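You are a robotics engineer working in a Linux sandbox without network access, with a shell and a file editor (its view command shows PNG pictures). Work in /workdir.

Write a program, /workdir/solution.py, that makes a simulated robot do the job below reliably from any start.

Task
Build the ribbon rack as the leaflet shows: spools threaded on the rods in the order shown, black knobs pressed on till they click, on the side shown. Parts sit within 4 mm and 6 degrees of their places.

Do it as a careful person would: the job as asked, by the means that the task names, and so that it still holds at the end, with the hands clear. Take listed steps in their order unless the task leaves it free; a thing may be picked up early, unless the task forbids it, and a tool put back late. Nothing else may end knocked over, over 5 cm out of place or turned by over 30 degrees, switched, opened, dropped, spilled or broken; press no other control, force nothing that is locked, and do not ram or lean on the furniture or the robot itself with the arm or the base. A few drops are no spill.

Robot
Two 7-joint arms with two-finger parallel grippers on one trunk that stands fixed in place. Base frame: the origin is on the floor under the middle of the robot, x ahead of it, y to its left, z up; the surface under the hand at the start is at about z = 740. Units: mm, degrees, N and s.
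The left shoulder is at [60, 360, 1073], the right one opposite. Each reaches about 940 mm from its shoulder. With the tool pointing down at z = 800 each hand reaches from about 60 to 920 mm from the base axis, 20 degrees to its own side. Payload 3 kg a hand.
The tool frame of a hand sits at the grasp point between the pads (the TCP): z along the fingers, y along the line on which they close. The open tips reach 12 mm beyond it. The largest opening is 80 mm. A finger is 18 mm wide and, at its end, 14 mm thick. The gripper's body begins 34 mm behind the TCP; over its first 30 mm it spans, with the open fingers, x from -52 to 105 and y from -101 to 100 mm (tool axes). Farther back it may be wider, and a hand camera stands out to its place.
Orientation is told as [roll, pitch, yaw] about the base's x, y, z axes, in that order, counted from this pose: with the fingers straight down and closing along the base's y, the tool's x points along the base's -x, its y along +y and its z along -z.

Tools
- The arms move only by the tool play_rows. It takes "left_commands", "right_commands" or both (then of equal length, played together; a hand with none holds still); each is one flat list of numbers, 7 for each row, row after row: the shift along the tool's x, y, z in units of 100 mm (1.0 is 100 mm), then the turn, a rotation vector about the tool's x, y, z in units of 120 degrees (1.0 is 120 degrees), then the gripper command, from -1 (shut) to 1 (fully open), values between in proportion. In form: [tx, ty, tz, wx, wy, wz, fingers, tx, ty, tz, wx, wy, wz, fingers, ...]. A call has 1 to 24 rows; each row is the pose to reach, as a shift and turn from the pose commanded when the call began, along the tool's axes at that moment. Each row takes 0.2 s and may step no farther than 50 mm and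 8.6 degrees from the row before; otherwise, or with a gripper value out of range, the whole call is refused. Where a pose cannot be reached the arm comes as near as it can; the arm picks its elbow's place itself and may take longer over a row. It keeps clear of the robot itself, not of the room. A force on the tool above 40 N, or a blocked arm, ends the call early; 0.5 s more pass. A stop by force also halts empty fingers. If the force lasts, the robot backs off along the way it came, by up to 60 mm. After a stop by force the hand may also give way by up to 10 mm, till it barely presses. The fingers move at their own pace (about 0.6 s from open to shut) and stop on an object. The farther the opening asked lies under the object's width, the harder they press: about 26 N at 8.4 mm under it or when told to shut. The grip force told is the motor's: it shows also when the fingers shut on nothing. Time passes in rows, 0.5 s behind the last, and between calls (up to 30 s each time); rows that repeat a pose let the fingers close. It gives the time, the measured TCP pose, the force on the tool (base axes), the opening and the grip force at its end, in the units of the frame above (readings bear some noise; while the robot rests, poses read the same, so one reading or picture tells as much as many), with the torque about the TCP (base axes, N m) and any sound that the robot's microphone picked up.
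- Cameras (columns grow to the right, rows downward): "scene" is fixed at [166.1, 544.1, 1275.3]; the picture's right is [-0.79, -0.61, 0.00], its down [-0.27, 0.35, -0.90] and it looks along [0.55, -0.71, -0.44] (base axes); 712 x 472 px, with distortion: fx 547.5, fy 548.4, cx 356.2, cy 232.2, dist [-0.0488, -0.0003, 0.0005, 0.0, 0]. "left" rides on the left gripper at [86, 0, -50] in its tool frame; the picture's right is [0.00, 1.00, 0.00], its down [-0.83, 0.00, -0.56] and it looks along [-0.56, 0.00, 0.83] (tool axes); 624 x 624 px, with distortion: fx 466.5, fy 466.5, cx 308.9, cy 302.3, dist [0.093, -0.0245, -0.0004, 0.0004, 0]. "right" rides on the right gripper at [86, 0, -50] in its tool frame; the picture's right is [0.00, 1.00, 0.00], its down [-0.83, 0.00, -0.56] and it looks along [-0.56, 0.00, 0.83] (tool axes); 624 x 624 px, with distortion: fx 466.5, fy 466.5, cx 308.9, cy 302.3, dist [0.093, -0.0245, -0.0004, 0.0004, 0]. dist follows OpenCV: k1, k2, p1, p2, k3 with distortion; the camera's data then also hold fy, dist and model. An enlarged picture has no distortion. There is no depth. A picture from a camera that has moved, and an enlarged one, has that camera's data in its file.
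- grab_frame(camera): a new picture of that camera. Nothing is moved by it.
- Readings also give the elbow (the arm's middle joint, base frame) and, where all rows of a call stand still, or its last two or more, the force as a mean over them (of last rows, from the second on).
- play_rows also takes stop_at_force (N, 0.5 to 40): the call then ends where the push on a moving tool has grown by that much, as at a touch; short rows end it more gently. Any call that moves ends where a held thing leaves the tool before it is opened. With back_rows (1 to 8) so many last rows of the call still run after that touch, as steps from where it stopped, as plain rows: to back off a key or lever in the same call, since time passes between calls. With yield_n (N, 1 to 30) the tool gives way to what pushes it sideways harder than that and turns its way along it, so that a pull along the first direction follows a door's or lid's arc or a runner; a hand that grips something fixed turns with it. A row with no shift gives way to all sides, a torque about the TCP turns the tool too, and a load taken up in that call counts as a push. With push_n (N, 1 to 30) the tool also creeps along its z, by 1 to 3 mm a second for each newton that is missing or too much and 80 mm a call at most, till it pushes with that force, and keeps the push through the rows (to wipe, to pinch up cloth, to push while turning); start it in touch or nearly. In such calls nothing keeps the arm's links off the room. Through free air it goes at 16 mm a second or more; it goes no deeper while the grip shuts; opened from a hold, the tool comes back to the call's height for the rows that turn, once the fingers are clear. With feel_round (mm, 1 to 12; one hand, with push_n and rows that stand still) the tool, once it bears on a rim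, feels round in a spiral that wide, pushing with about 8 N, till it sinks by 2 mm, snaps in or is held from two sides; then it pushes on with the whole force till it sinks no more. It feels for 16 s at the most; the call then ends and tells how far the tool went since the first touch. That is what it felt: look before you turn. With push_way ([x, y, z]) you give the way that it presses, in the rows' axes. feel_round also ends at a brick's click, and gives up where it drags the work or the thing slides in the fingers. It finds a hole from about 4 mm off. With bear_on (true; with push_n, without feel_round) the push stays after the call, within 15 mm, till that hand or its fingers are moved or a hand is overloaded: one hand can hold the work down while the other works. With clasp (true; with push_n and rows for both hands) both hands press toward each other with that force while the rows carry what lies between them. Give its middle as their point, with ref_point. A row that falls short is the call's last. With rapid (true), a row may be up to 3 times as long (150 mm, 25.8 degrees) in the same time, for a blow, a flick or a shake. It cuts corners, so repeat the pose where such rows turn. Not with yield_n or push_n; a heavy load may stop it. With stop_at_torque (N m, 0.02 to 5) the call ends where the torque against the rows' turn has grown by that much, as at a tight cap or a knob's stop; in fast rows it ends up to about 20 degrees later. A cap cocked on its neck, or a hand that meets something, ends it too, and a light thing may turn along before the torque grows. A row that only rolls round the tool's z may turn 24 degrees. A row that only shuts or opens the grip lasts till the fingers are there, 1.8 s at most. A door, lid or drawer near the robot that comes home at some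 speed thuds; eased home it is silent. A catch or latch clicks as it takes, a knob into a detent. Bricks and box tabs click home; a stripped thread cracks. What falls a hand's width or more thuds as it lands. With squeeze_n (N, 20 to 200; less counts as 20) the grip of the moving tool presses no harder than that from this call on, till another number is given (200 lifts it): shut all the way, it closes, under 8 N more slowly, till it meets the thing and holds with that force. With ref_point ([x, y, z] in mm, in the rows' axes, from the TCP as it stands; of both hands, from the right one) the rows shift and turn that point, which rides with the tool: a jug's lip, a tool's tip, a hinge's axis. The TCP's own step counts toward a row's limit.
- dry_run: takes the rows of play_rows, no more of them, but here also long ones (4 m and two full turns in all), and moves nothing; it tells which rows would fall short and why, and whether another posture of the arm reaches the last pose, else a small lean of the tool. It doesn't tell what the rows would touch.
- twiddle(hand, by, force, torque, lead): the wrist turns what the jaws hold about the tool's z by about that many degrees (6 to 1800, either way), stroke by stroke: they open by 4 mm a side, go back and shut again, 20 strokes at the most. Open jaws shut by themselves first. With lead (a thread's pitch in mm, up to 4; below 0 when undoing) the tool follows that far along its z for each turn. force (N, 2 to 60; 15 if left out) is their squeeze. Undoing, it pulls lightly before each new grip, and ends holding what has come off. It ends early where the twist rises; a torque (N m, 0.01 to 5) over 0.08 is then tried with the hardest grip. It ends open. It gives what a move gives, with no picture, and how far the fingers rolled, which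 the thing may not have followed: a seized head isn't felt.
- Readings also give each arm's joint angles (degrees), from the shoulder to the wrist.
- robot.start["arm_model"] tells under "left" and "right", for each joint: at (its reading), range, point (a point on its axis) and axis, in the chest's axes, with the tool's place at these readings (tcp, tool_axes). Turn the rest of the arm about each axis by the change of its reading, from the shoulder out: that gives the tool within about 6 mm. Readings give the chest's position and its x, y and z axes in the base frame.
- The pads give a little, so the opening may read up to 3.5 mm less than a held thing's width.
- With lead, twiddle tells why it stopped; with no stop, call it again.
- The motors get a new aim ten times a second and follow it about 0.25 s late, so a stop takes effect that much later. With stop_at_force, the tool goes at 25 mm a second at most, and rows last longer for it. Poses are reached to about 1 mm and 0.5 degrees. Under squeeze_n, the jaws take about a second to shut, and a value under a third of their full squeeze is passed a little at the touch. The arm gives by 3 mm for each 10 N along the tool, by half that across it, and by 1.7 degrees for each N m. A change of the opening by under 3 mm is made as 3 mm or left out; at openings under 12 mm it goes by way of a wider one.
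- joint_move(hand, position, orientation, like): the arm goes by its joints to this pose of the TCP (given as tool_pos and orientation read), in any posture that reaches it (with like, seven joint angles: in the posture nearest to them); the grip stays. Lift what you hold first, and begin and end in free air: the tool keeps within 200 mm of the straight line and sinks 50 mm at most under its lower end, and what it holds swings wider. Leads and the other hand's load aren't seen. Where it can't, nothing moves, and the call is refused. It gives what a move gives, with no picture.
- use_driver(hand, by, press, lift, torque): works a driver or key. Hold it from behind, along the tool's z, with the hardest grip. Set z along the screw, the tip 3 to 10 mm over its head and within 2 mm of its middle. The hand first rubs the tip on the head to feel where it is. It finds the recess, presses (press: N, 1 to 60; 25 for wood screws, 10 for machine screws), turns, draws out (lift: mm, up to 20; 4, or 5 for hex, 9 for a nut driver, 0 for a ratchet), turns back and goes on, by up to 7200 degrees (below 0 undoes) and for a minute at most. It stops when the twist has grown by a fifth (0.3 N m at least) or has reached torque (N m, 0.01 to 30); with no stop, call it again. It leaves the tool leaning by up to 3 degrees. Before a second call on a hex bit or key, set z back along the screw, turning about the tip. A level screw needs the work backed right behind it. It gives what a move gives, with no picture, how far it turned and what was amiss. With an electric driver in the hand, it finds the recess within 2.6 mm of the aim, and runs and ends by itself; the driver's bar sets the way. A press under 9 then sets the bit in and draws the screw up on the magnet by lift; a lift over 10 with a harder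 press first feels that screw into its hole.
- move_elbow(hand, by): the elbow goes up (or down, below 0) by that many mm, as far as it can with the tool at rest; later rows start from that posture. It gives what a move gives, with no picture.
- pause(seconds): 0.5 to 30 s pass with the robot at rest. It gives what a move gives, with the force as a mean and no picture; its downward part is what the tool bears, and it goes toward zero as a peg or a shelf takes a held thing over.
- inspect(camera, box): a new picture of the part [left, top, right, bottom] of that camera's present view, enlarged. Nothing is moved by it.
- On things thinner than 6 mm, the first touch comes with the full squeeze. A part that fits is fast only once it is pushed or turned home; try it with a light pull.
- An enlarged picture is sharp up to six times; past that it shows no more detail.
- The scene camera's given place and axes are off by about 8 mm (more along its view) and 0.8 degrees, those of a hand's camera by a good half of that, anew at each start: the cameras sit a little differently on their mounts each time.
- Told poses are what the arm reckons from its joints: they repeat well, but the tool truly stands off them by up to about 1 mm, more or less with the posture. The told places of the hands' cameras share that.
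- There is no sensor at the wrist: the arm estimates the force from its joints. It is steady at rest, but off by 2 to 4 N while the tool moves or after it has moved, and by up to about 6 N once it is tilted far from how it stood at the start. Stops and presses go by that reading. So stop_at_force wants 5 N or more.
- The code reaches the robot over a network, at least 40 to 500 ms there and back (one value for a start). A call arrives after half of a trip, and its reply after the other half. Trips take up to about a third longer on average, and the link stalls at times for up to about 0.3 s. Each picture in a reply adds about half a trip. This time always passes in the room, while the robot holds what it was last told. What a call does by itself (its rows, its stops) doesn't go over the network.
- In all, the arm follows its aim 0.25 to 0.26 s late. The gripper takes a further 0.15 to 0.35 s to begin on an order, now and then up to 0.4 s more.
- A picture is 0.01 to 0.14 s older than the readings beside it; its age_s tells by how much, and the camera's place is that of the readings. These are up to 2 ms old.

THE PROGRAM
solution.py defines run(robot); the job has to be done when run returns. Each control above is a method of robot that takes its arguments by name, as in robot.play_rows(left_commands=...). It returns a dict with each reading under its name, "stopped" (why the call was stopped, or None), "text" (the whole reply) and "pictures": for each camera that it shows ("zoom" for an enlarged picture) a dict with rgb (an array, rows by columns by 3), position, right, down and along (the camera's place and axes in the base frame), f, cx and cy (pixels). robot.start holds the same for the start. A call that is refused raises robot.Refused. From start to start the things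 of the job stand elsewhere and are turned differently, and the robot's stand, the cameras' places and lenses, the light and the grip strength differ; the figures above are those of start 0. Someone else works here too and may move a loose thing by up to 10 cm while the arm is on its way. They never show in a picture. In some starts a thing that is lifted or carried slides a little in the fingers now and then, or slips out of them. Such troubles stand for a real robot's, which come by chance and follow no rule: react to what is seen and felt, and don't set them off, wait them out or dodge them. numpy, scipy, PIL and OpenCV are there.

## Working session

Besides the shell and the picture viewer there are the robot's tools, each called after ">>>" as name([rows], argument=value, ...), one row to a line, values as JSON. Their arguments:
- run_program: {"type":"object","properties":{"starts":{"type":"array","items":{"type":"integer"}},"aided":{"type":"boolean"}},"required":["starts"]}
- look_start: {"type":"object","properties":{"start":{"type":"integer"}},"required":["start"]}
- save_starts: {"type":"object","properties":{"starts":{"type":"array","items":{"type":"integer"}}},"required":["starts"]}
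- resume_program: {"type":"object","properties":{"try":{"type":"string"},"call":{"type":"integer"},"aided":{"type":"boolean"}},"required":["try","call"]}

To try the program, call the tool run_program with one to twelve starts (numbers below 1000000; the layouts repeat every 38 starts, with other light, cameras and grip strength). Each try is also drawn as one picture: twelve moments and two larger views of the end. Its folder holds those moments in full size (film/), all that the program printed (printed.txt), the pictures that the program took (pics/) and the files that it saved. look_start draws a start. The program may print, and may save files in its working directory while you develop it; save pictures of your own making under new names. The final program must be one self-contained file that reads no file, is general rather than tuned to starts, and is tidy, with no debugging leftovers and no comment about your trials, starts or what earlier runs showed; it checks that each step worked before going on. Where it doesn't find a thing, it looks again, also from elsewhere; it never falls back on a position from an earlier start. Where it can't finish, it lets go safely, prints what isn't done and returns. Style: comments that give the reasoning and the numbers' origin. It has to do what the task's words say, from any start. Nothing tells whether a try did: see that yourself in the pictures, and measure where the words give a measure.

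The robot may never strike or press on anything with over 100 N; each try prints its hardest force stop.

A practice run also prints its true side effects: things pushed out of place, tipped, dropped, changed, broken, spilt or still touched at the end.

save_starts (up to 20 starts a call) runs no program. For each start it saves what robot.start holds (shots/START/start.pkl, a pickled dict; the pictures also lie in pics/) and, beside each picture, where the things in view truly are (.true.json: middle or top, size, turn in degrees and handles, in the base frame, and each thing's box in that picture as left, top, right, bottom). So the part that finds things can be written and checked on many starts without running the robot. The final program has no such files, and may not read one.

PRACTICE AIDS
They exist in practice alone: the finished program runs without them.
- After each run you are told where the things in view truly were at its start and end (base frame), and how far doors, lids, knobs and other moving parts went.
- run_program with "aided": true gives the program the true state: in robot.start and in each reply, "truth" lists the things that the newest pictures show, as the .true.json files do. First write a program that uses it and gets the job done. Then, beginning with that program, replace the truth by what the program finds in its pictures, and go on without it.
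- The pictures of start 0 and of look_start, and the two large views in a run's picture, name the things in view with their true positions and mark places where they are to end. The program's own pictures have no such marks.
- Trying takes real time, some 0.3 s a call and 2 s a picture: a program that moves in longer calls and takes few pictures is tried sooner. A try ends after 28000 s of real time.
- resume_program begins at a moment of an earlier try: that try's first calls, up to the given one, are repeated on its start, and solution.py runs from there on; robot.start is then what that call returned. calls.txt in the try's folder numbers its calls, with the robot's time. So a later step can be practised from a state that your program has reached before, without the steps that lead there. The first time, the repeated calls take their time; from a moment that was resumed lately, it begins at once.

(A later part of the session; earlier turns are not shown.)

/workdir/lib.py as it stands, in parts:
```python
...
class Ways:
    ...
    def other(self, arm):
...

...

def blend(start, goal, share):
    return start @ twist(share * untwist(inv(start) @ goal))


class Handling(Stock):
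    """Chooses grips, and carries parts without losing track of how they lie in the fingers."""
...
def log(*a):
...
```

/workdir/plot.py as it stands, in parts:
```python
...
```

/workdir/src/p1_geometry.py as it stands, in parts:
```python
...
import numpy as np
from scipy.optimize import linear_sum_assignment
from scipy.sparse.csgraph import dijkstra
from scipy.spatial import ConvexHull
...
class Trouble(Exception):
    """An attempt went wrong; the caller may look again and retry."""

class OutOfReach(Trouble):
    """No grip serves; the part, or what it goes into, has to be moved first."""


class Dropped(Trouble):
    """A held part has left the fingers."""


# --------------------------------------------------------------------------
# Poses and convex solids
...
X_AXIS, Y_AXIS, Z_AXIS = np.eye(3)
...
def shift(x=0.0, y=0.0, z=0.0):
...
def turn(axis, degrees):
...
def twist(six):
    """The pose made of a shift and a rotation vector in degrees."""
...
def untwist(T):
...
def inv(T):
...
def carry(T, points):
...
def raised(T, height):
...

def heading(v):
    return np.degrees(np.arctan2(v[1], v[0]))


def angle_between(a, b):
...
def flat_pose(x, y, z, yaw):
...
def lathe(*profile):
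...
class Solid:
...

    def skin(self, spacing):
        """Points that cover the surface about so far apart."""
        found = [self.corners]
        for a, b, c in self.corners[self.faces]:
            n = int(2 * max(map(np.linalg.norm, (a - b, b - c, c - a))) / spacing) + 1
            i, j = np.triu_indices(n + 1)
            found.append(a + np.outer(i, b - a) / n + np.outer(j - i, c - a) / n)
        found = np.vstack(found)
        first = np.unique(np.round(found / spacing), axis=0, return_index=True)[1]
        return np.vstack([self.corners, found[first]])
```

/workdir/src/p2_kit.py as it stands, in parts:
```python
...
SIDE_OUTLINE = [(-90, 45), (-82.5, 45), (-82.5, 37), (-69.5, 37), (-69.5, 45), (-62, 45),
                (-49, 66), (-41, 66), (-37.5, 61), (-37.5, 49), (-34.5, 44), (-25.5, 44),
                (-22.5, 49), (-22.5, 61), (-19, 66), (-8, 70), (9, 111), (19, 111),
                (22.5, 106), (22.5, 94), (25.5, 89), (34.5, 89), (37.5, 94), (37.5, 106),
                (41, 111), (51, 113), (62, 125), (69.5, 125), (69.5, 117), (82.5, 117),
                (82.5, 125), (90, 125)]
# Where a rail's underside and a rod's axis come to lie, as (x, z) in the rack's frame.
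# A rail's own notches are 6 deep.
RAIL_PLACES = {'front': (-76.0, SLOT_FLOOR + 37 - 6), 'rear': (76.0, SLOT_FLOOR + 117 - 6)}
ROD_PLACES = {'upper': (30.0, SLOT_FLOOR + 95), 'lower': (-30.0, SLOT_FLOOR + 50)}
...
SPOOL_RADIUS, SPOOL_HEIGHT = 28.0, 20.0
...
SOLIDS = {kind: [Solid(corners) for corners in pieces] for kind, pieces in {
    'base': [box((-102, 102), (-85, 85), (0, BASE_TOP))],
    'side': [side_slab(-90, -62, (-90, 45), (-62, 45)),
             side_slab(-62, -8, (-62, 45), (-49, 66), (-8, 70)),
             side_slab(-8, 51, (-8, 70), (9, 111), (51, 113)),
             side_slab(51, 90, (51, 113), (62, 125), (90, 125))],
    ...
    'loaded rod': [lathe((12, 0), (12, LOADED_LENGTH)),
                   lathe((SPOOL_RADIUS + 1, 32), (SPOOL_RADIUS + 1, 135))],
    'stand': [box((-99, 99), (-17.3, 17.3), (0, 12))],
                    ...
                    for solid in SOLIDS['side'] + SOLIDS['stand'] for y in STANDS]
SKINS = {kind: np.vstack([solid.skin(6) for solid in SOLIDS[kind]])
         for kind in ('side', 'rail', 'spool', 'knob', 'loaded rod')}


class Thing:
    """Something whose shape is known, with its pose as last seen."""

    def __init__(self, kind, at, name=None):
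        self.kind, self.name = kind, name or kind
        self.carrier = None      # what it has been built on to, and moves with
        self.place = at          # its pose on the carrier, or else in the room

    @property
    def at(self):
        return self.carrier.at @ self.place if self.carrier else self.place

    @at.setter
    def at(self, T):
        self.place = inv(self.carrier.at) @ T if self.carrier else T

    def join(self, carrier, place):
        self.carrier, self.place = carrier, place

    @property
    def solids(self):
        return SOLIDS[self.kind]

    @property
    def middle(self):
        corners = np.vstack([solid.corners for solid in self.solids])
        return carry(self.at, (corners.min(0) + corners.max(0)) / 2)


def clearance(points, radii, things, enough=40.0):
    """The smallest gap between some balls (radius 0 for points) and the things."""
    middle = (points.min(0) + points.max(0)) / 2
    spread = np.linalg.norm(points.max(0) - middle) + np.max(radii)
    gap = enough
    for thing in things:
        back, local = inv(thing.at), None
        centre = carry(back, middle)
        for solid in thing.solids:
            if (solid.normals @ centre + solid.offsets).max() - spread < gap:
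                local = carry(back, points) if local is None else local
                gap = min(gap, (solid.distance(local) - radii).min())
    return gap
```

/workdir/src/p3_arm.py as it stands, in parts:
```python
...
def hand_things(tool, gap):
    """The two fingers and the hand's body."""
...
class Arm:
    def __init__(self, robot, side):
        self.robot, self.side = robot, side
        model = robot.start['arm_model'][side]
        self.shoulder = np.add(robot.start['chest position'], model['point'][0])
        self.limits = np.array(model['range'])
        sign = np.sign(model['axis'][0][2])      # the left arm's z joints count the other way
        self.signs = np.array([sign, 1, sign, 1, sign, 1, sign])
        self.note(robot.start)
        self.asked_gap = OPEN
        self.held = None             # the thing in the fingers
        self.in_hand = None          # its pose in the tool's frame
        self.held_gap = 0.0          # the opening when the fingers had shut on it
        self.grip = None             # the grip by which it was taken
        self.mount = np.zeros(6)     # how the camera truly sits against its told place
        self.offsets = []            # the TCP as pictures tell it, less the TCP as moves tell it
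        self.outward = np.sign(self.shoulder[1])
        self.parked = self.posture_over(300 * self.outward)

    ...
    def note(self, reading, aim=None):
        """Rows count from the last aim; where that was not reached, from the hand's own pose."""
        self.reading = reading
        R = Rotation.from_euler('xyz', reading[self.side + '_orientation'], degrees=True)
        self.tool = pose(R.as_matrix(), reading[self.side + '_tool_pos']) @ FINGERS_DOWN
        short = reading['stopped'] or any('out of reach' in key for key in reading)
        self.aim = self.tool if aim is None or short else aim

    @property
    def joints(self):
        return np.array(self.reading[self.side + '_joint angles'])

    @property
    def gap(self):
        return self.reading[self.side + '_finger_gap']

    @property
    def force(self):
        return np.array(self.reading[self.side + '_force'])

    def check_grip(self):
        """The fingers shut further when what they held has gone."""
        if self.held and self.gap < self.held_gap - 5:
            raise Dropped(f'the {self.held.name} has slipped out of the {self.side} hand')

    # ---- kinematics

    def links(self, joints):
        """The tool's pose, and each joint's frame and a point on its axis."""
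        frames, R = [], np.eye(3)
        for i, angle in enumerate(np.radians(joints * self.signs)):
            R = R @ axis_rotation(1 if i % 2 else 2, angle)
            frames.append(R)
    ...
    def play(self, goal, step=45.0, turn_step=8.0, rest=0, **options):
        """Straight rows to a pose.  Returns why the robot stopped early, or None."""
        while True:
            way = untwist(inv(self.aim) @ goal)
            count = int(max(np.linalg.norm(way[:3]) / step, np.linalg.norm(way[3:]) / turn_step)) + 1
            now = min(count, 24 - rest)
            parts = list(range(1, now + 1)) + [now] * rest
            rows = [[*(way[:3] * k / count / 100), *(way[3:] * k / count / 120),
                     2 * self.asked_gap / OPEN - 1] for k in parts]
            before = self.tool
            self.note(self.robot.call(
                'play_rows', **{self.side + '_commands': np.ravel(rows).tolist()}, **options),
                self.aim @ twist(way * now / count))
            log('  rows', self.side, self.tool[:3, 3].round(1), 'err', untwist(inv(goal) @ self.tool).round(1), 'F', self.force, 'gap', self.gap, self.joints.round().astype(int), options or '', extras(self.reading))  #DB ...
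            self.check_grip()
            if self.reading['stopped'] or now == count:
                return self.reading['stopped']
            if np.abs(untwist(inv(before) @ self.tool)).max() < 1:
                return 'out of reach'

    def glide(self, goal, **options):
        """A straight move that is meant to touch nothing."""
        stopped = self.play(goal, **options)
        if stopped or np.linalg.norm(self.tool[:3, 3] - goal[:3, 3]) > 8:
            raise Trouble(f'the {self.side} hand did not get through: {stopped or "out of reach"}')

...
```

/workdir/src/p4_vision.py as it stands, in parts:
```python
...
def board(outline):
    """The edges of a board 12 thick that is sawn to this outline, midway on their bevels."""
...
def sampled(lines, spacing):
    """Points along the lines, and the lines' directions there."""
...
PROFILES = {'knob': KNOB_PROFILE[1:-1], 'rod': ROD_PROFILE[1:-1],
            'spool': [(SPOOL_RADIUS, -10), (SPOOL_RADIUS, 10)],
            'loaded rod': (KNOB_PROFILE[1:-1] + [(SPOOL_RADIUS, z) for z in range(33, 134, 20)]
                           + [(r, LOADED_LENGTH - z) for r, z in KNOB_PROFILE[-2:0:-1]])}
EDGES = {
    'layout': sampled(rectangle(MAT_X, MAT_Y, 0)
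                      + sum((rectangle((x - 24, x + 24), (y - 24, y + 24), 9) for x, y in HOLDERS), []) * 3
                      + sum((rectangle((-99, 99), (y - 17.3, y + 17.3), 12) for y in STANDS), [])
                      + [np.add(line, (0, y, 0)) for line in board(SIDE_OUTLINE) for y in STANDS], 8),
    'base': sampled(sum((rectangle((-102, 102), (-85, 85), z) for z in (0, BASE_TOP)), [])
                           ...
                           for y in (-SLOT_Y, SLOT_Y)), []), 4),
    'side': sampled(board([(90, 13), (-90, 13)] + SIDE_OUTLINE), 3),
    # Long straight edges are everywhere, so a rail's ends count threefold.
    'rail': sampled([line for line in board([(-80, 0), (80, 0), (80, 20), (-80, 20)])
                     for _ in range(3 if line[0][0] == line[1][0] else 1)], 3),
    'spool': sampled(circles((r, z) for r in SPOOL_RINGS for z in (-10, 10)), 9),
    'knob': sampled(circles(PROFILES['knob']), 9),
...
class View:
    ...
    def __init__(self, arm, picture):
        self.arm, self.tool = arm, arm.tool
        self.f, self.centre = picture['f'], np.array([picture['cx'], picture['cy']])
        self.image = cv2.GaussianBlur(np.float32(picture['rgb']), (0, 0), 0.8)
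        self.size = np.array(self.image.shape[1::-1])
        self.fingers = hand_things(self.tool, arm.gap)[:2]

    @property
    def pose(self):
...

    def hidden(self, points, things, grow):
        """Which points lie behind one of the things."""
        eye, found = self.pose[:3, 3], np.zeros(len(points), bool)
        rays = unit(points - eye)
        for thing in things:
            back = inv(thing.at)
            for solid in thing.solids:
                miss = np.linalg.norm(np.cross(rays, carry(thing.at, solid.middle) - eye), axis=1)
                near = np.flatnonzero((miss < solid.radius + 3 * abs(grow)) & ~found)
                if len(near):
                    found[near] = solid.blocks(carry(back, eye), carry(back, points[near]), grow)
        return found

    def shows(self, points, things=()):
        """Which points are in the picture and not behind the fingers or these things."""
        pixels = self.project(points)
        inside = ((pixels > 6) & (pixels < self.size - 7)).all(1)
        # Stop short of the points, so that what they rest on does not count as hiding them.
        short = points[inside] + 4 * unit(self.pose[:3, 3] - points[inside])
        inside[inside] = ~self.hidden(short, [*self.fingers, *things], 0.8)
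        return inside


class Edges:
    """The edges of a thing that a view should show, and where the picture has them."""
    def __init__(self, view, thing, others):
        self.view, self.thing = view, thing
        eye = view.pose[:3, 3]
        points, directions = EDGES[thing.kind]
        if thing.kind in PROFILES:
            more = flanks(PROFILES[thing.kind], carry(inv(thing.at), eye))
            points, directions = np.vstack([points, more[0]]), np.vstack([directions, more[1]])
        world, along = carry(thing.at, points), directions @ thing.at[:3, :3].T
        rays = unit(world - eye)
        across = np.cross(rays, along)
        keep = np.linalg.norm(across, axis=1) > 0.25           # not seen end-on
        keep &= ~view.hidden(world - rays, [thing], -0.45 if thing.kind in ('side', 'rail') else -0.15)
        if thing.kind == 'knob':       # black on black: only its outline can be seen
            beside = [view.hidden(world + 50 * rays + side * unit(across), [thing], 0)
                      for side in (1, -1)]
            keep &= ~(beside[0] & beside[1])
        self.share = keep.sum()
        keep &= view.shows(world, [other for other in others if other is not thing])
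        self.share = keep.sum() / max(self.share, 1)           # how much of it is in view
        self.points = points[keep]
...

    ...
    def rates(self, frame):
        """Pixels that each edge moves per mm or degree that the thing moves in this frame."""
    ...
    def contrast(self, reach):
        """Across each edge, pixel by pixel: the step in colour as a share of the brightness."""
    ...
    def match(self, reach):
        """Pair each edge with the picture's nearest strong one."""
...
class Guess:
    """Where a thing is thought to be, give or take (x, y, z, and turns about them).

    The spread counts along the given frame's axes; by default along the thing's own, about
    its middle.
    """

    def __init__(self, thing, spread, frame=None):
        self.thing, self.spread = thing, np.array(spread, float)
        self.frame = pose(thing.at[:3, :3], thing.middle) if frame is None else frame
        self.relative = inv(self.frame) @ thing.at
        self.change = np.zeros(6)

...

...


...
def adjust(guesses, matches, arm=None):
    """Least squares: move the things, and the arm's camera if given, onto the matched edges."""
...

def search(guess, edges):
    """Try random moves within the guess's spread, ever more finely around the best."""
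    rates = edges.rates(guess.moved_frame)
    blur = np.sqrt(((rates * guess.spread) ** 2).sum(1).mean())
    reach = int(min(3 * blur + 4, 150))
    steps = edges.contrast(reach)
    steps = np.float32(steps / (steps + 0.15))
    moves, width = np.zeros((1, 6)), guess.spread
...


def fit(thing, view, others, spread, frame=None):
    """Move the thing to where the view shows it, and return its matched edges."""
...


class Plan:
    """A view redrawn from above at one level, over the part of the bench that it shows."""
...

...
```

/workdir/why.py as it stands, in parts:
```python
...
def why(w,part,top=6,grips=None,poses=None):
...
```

```bash
cd /workdir
python3 - <<'E'
def sub(p, old, new, count=1):
    s=open(p).read(); assert old in s, (p, old[:60]); open(p,'w').write(s.replace(old,new,count))
# ---- p1
sub('src/p1_geometry.py','''class OutOfReach(Trouble):
    """No grip serves; the part, or what it goes into, has to be moved first."""


class Dropped(Trouble):
    """A held part has left the fingers."""


''','')
sub('src/p1_geometry.py','from scipy.optimize import linear_sum_assignment\n','')
sub('src/p1_geometry.py','''def heading(v):''','''def blend(start, goal, share):
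    return start @ twist(share * untwist(inv(start) @ goal))


def heading(v):''')
sub('src/p1_geometry.py','''    def skin(self, spacing):''','''    def tops(self, at, places):
        """The solid's height at these (x, y) when it has this pose; -inf beside it."""
        normals = self.normals @ at[:3, :3].T
        upward = normals[:, 2] + 1e-9
        bounds = (normals @ at[:3, 3] - self.offsets - places @ normals[:, :2].T) / upward
        top, bottom = bounds[..., upward > 0].min(-1), bounds[..., upward < 0].max(-1)
        return np.where(top > bottom, top, -np.inf)

    def skin(self, spacing):''')
# ---- p2
sub('src/p2_kit.py','''# Where a rail's underside and a rod's axis come to lie, as (x, z) in the rack's frame.
# A rail's own notches are 6 deep.
''','''# A rail's outline, with the notches that go over the sides.
RAIL_OUTLINE = [(-80, 0), (-68.5, 0), (-68.5, 6), (-55.5, 6), (-55.5, 0), (55.5, 0), (55.5, 6),
                (68.5, 6), (68.5, 0), (80, 0), (80, 20), (-80, 20)]
# Where a rail's underside and a rod's axis come to lie, as (x, z) in the rack's frame.
''')
sub('src/p2_kit.py','''SKINS = {kind: np.vstack([solid.skin(6) for solid in SOLIDS[kind]])
         for kind in ('side', 'rail', 'spool', 'knob', 'loaded rod')}
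''','''BOARDS, SMALL_PARTS = ('side', 'rail'), ('spool', 'rail', 'knob')
SKINS = {kind: np.vstack([solid.skin(6) for solid in SOLIDS[kind]])
         for kind in ('side', 'loaded rod', *SMALL_PARTS)}
''')
s=open('src/p2_kit.py').read()
a,b=s.index('class Thing:'),s.index('def clearance(')
s=s[:a]+'''def middle_of(kind):
    corners = np.vstack([solid.corners for solid in SOLIDS[kind]])
    return (corners.min(0) + corners.max(0)) / 2


def resting(kind, point, yaw, roll=0):
    """The pose of a part that lies level with its middle over the point.

    A board stands on its lower edge unless it is rolled.  A knob's flange is smaller than its
    head, so its axis dips toward that.
    """
    dip = {'knob': 92.5, 'loaded rod': 90}.get(kind, 0)
    T = turn('y', dip) @ turn('x', roll) @ shift(*-middle_of(kind))
    return flat_pose(*point, yaw) @ raised(T, -carry(T, SKINS[kind])[:, 2].min())


class Thing:
    """Something whose shape is known, with its pose as last seen."""

    def __init__(self, kind, at, name=None):
        self.kind, self.name = kind, name or kind
        self.carrier = None      # the part that it is built on, or the arm that holds it
        self.place = at          # its pose on the carrier, or else in the room
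        self.witnesses = []      # the views that showed how it lies, if it lies askew

    @property
    def at(self):
        return self.carrier.at @ self.place if self.carrier else self.place

    @at.setter
    def at(self, T):
        self.place = inv(self.carrier.at) @ T if self.carrier else T

    def join(self, carrier):
        """From now on it moves with the carrier; with None it is loose again."""
        at = self.at
        self.carrier, self.witnesses = carrier, []
        self.at = at

    @property
    def solids(self):
        return SOLIDS[self.kind]

    @property
    def middle(self):
        return carry(self.at, middle_of(self.kind))

    @property
    def skin(self):
        return carry(self.at, SKINS[self.kind])

    def is_at(self, wanted, distance, angle):
        """Is it within so many mm and degrees of this pose, or of one that looks the same?"""
        T = inv(wanted) @ self.at
        x, z = angle_between(T[:3, 0], X_AXIS), angle_between(T[:3, 2], Z_AXIS)
        slant = {'side': max(x, z), 'rail': max(min(x, 180 - x), z),
                 'spool': min(z, 180 - z)}.get(self.kind, z)
        middle = middle_of(self.kind)
        return np.linalg.norm(carry(T, middle) - middle) < distance and slant < angle


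'''+s[b:]
s=s.replace("lathe((SPOOL_RADIUS + 1, 32), (SPOOL_RADIUS + 1, 135))","lathe((SPOOL_RADIUS, 32), (SPOOL_RADIUS, 135))")
open('src/p2_kit.py','w').write(s)
# ---- p3
p='src/p3_arm.py'
sub(p,'''        self.held = None             # the thing in the fingers
        self.in_hand = None          # its pose in the tool's frame
''','''        self.partner = None          # the other arm
        self.held = None             # the thing in the fingers
''')
sub(p,'''    def check_grip(self):
        """The fingers shut further when what they held has gone."""
        if self.held and self.gap < self.held_gap - 5:
            raise Dropped(f'the {self.held.name} has slipped out of the {self.side} hand')
''','''    @property
    def at(self):
        return self.tool

    @property
    def hand(self):
        return hand_things(self.tool, self.gap)

    @property
    def has_dropped(self):
        """The fingers shut further when what they held has gone."""
        return self.held is not None and self.gap < self.held_gap - 5

    def check_grip(self):
        if self.has_dropped or self.held and 'left the tool' in str(self.reading['stopped']):
            raise Trouble(f'the {self.held.name} has slipped out of the {self.side} hand')
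''')
sub(p,'''    @property
    def force(self):
        return np.array(self.reading[self.side + '_force'])

''','')
s=open(p).read().replace("'F', self.force,","'F', np.array(self.reading[self.side + '_force']),"); open(p,'w').write(s)
sub(p,'''        if stopped or np.linalg.norm(self.tool[:3, 3] - goal[:3, 3]) > 8:''','''        if stopped or np.linalg.norm(self.tool[:3, 3] - goal[:3, 3]) > 5:''')
# ---- p4
p='src/p4_vision.py'
sub(p,'''    'side': sampled(board([(90, 13), (-90, 13)] + SIDE_OUTLINE), 3),
    # Long straight edges are everywhere, so a rail's ends count threefold.
    'rail': sampled([line for line in board([(-80, 0), (80, 0), (80, 20), (-80, 20)])
                     for _ in range(3 if line[0][0] == line[1][0] else 1)], 3),
''','''    'side': sampled(board([(90, 0), (-90, 0)] + SIDE_OUTLINE), 3),
    'side in a slot': sampled(board([(90, 13), (-90, 13)] + SIDE_OUTLINE), 3),
    # Long straight edges are everywhere, so a rail's ends count threefold.
    'rail': sampled([(a, b) for a, b in board(RAIL_OUTLINE)
                     for _ in range(3 if abs(a[0] + b[0]) == 160 else 1)], 3),
''')
sub(p,"        self.fingers = hand_things(self.tool, arm.gap)[:2]\n","        self.hands = arm.hand[:2] + arm.partner.hand\n")
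sub(p,"not behind the fingers or these things","not behind a hand or these things")
sub(p,"[*self.fingers, *things]","[*self.hands, *things]")
sub(p,'''        points, directions = EDGES[thing.kind]
        if thing.kind in PROFILES:''','''        points, directions = EDGES[thing.kind]
        if thing.kind == 'side':
            slots = [other for other in others if other.kind in ('base', 'stand')]
            if clearance(carry(thing.at, [(0, 0, 6)]), 0, slots) < 0:
                points, directions = EDGES['side in a slot']
        if thing.kind in PROFILES:''')
sub(p,"-0.45 if thing.kind in ('side', 'rail') else -0.15)","-0.45 if thing.kind in BOARDS else -0.15)")
sub(p,'''    The spread counts along the given frame's axes; by default along the thing's own, about
    its middle.
    """
''','''    The spread counts along the given frame's axes.  By default that lies at the thing's middle
    and has the thing's own axes, for a board with z turned up however the board lies.
    """
''')
sub(p,'''        self.frame = pose(thing.at[:3, :3], thing.middle) if frame is None else frame
''','''        if frame is None:
            frame = (flat_pose(*thing.middle, heading(thing.at[:3, 0])) if thing.kind in BOARDS
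                     else pose(thing.at[:3, :3], thing.middle))
        self.frame = frame
''')
sub(p,'''def search(guess, edges):''','''def search(guess, matches):''')
sub(p,'''    rates = edges.rates(guess.moved_frame)
''','''    rates = np.vstack([edges.rates(guess.moved_frame) for edges in matches])
''')
sub(p,'''    steps = edges.contrast(reach)
    steps = np.float32''','''    steps = np.vstack([edges.contrast(reach) for edges in matches])
    steps = np.float32''')
s=open(p).read()
a,b=s.index('def fit(thing'),s.index('class Plan:')
s=s[:a]+'''def fit_views(thing, views, others, spread, frame=None):
    """Move the thing to where the views show it, and return its matched edges in each."""
    guess = Guess(thing, spread, frame)
    for reach in (None, 5, 3, 2):
        matches = [Edges(view, thing, others) for view in views]
        seen = [edges for edges in matches if len(edges.points) >= 12]
        if not seen:
            break
        if reach is None:
            search(guess, seen)
        else:
            for edges in seen:
                edges.match(reach)
            adjust([guess], seen)
    return matches


def fit(thing, view, others, spread, frame=None):
    return fit_views(thing, [view], others, spread, frame)[0]


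'''+s[b:]
s=s.rstrip('\n')+'''


class Relief:
    """The heights of the known things around a point: the ground that a part may have fallen on."""
    CELL, INNER, BORDER = 5.0, 26, 21      # 130 mm each way, and half a side's length beyond

    def __init__(self, centre, things):
        half = self.INNER + self.BORDER
        places = centre[:2] + self.CELL * (np.dstack(np.indices((2 * half + 1,) * 2)) - half)
        self.heights = np.max([solid.tops(thing.at, places)
                               for thing in things for solid in thing.solids], 0)
        self.centre = centre
        self.places = places[self.BORDER:-self.BORDER, self.BORDER:-self.BORDER]

    def landings(self, skin):
        """For each place, where the origin of these points stops if they sink straight down."""
        skin = skin[np.argsort(skin[:, 2])]
        cells = np.rint(skin[:, :2] / self.CELL).astype(int) + self.BORDER
        lowest = np.unique(cells // 2, axis=0, return_index=True)[1]
        size = len(self.places)
        heights = np.max([self.heights[i:i + size, j:j + size] - z
                          for (i, j), z in zip(cells[lowest], skin[lowest, 2])], 0)
        return np.dstack([self.places, heights])

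    def likely_poses(self, view, kind, attitudes, count):
        """The poses in which a part that has landed here best accounts for the view's edges."""
        maps = view.edge_maps()
        camera = inv(view.pose)
        best, poses = np.full(self.places.shape[:2], -np.inf), np.zeros(self.places.shape[:2] + (4, 4))
        for attitude in attitudes:
            T = attitude @ shift(*-middle_of(kind))
            middles = self.landings(carry(T, SKINS[kind]))
            edges = Edges(view, Thing(kind, shift(*self.centre) @ T), [])
            some = slice(None, None, len(edges.points) // 60 + 1)
            ways = np.rint(np.angle(edges.normals[some] @ [1, 1j]) * len(maps) / np.pi).astype(int)
            local = (np.float32(carry(camera, middles))[:, :, None]
                     + np.float32(carry(T, edges.points[some]) @ camera[:3, :3].T))
            pixels = np.clip(local[..., :2] / local[..., 2:] * view.f + view.centre, 0, view.size - 1)
            merit = maps[ways % len(maps), np.int32(pixels[..., 1]), np.int32(pixels[..., 0])].mean(-1)
            better = merit > best
            best[better], poses[better] = merit[better], T
            poses[better, :3, 3] += middles[better]
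        peaks = np.argwhere(best == cv2.dilate(best, np.ones((3, 3))))
        log('   peaks', np.sort(best[tuple(peaks.T)])[::-1][:count])  #DBG
        return [poses[peak] for peak in sorted(map(tuple, peaks), key=lambda peak: -best[peak])[:count]]


'''
s=s.replace('''    def hidden(self, points, things, grow):''','''    def edge_field(self, image, soft):
        """An image's edges as complex numbers: twice the direction across, and a strength up to 1."""
        shade = np.log(image + 25)
        slope = cv2.Sobel(shade, cv2.CV_32F, 1, 0) + 1j * cv2.Sobel(shade, cv2.CV_32F, 0, 1)
        field = (slope ** 2).sum(2)
        return field / (np.abs(field) + soft)

    def edge_maps(self):
        """For eight directions: how well an edge within a few pixels runs that way.

        Where edges abound, as in the wood's grain, they count less.
        """
        field, maps = self.edge_field(self.image, 0.25), []
        for way in np.arange(8) * np.pi / 8:
            along = np.maximum((field * np.exp(-2j * way)).real, 0) ** 2 / (np.abs(field) + 1e-6)
            near = cv2.GaussianBlur(cv2.dilate(np.float32(along), np.ones((5, 5))), (0, 0), 1.5)
            maps.append(near - 0.5 * cv2.GaussianBlur(near, (0, 0), 15))
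        return np.array(maps)

    def hidden(self, points, things, grow):''')
open(p,'w').write(s)
E
grep -n "slope\|field" src/p4_vision.py
```

```text
101:    def edge_field(self, image, soft):
104:        slope = cv2.Sobel(shade, cv2.CV_32F, 1, 0) + 1j * cv2.Sobel(shade, cv2.CV_32F, 0, 1)
105:        field = (slope ** 2).sum(2)
106:        return field / (np.abs(field) + soft)
113:        field, maps = self.edge_field(self.image, 0.25), []
115:            along = np.maximum((field * np.exp(-2j * way)).real, 0) ** 2 / (np.abs(field) + 1e-6)
193:        slope = (self.normals * local[:, :2]).sum(1) / local[:, 2]
194:        pull = np.c_[self.normals, -slope] * self.view.f / local[:, 2:] @ camera[:3, :3].T
349:        slope = cv2.Sobel(shade, cv2.CV_32F, 0, 1) + 1j * cv2.Sobel(shade, cv2.CV_32F, 1, 0)
350:        field = -(slope ** 2).sum(2)
351:        field *= self.clear / (np.abs(field) + 0.25)
352:        field = cv2.GaussianBlur(np.float32(np.dstack([field.real, field.imag])), (0, 0), 0.8)
363:            merits.append(sum(cv2.filter2D(field[..., k], -1, pattern[..., k],
```

```bash
cd /workdir && ls && wc -l src/*
```

```text
__pycache__
base.py
build.py
c1.py
cal6_0.npy
cal6_1.npy
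dims.py
f1.py
f2.py
f3.py
kin.py
lg.sh
lib.py
m1.py
m2.py
off.py
pics
plot.py
q1.py
q2.py
q3.py
room.py
runs
sheet.py
shots
solution.py
src
src_bak4
src_bak5
st.py
start0
t1.py
t2.py
t3.py
t4.py
tab.py
v
vis0.py
vs.py
why.py
x1.py
x2.py
x3.py
x4.py
x5.py
x6.py
x7.py
    81 src/dev.py
   178 src/p1_geometry.py
   168 src/p2_kit.py
   285 src/p3_arm.py
   427 src/p4_vision.py
   160 src/p5_ways.py
   295 src/p6_stock.py
   352 src/p7_handling.py
   279 src/p8_steps.py
  2225 total
```

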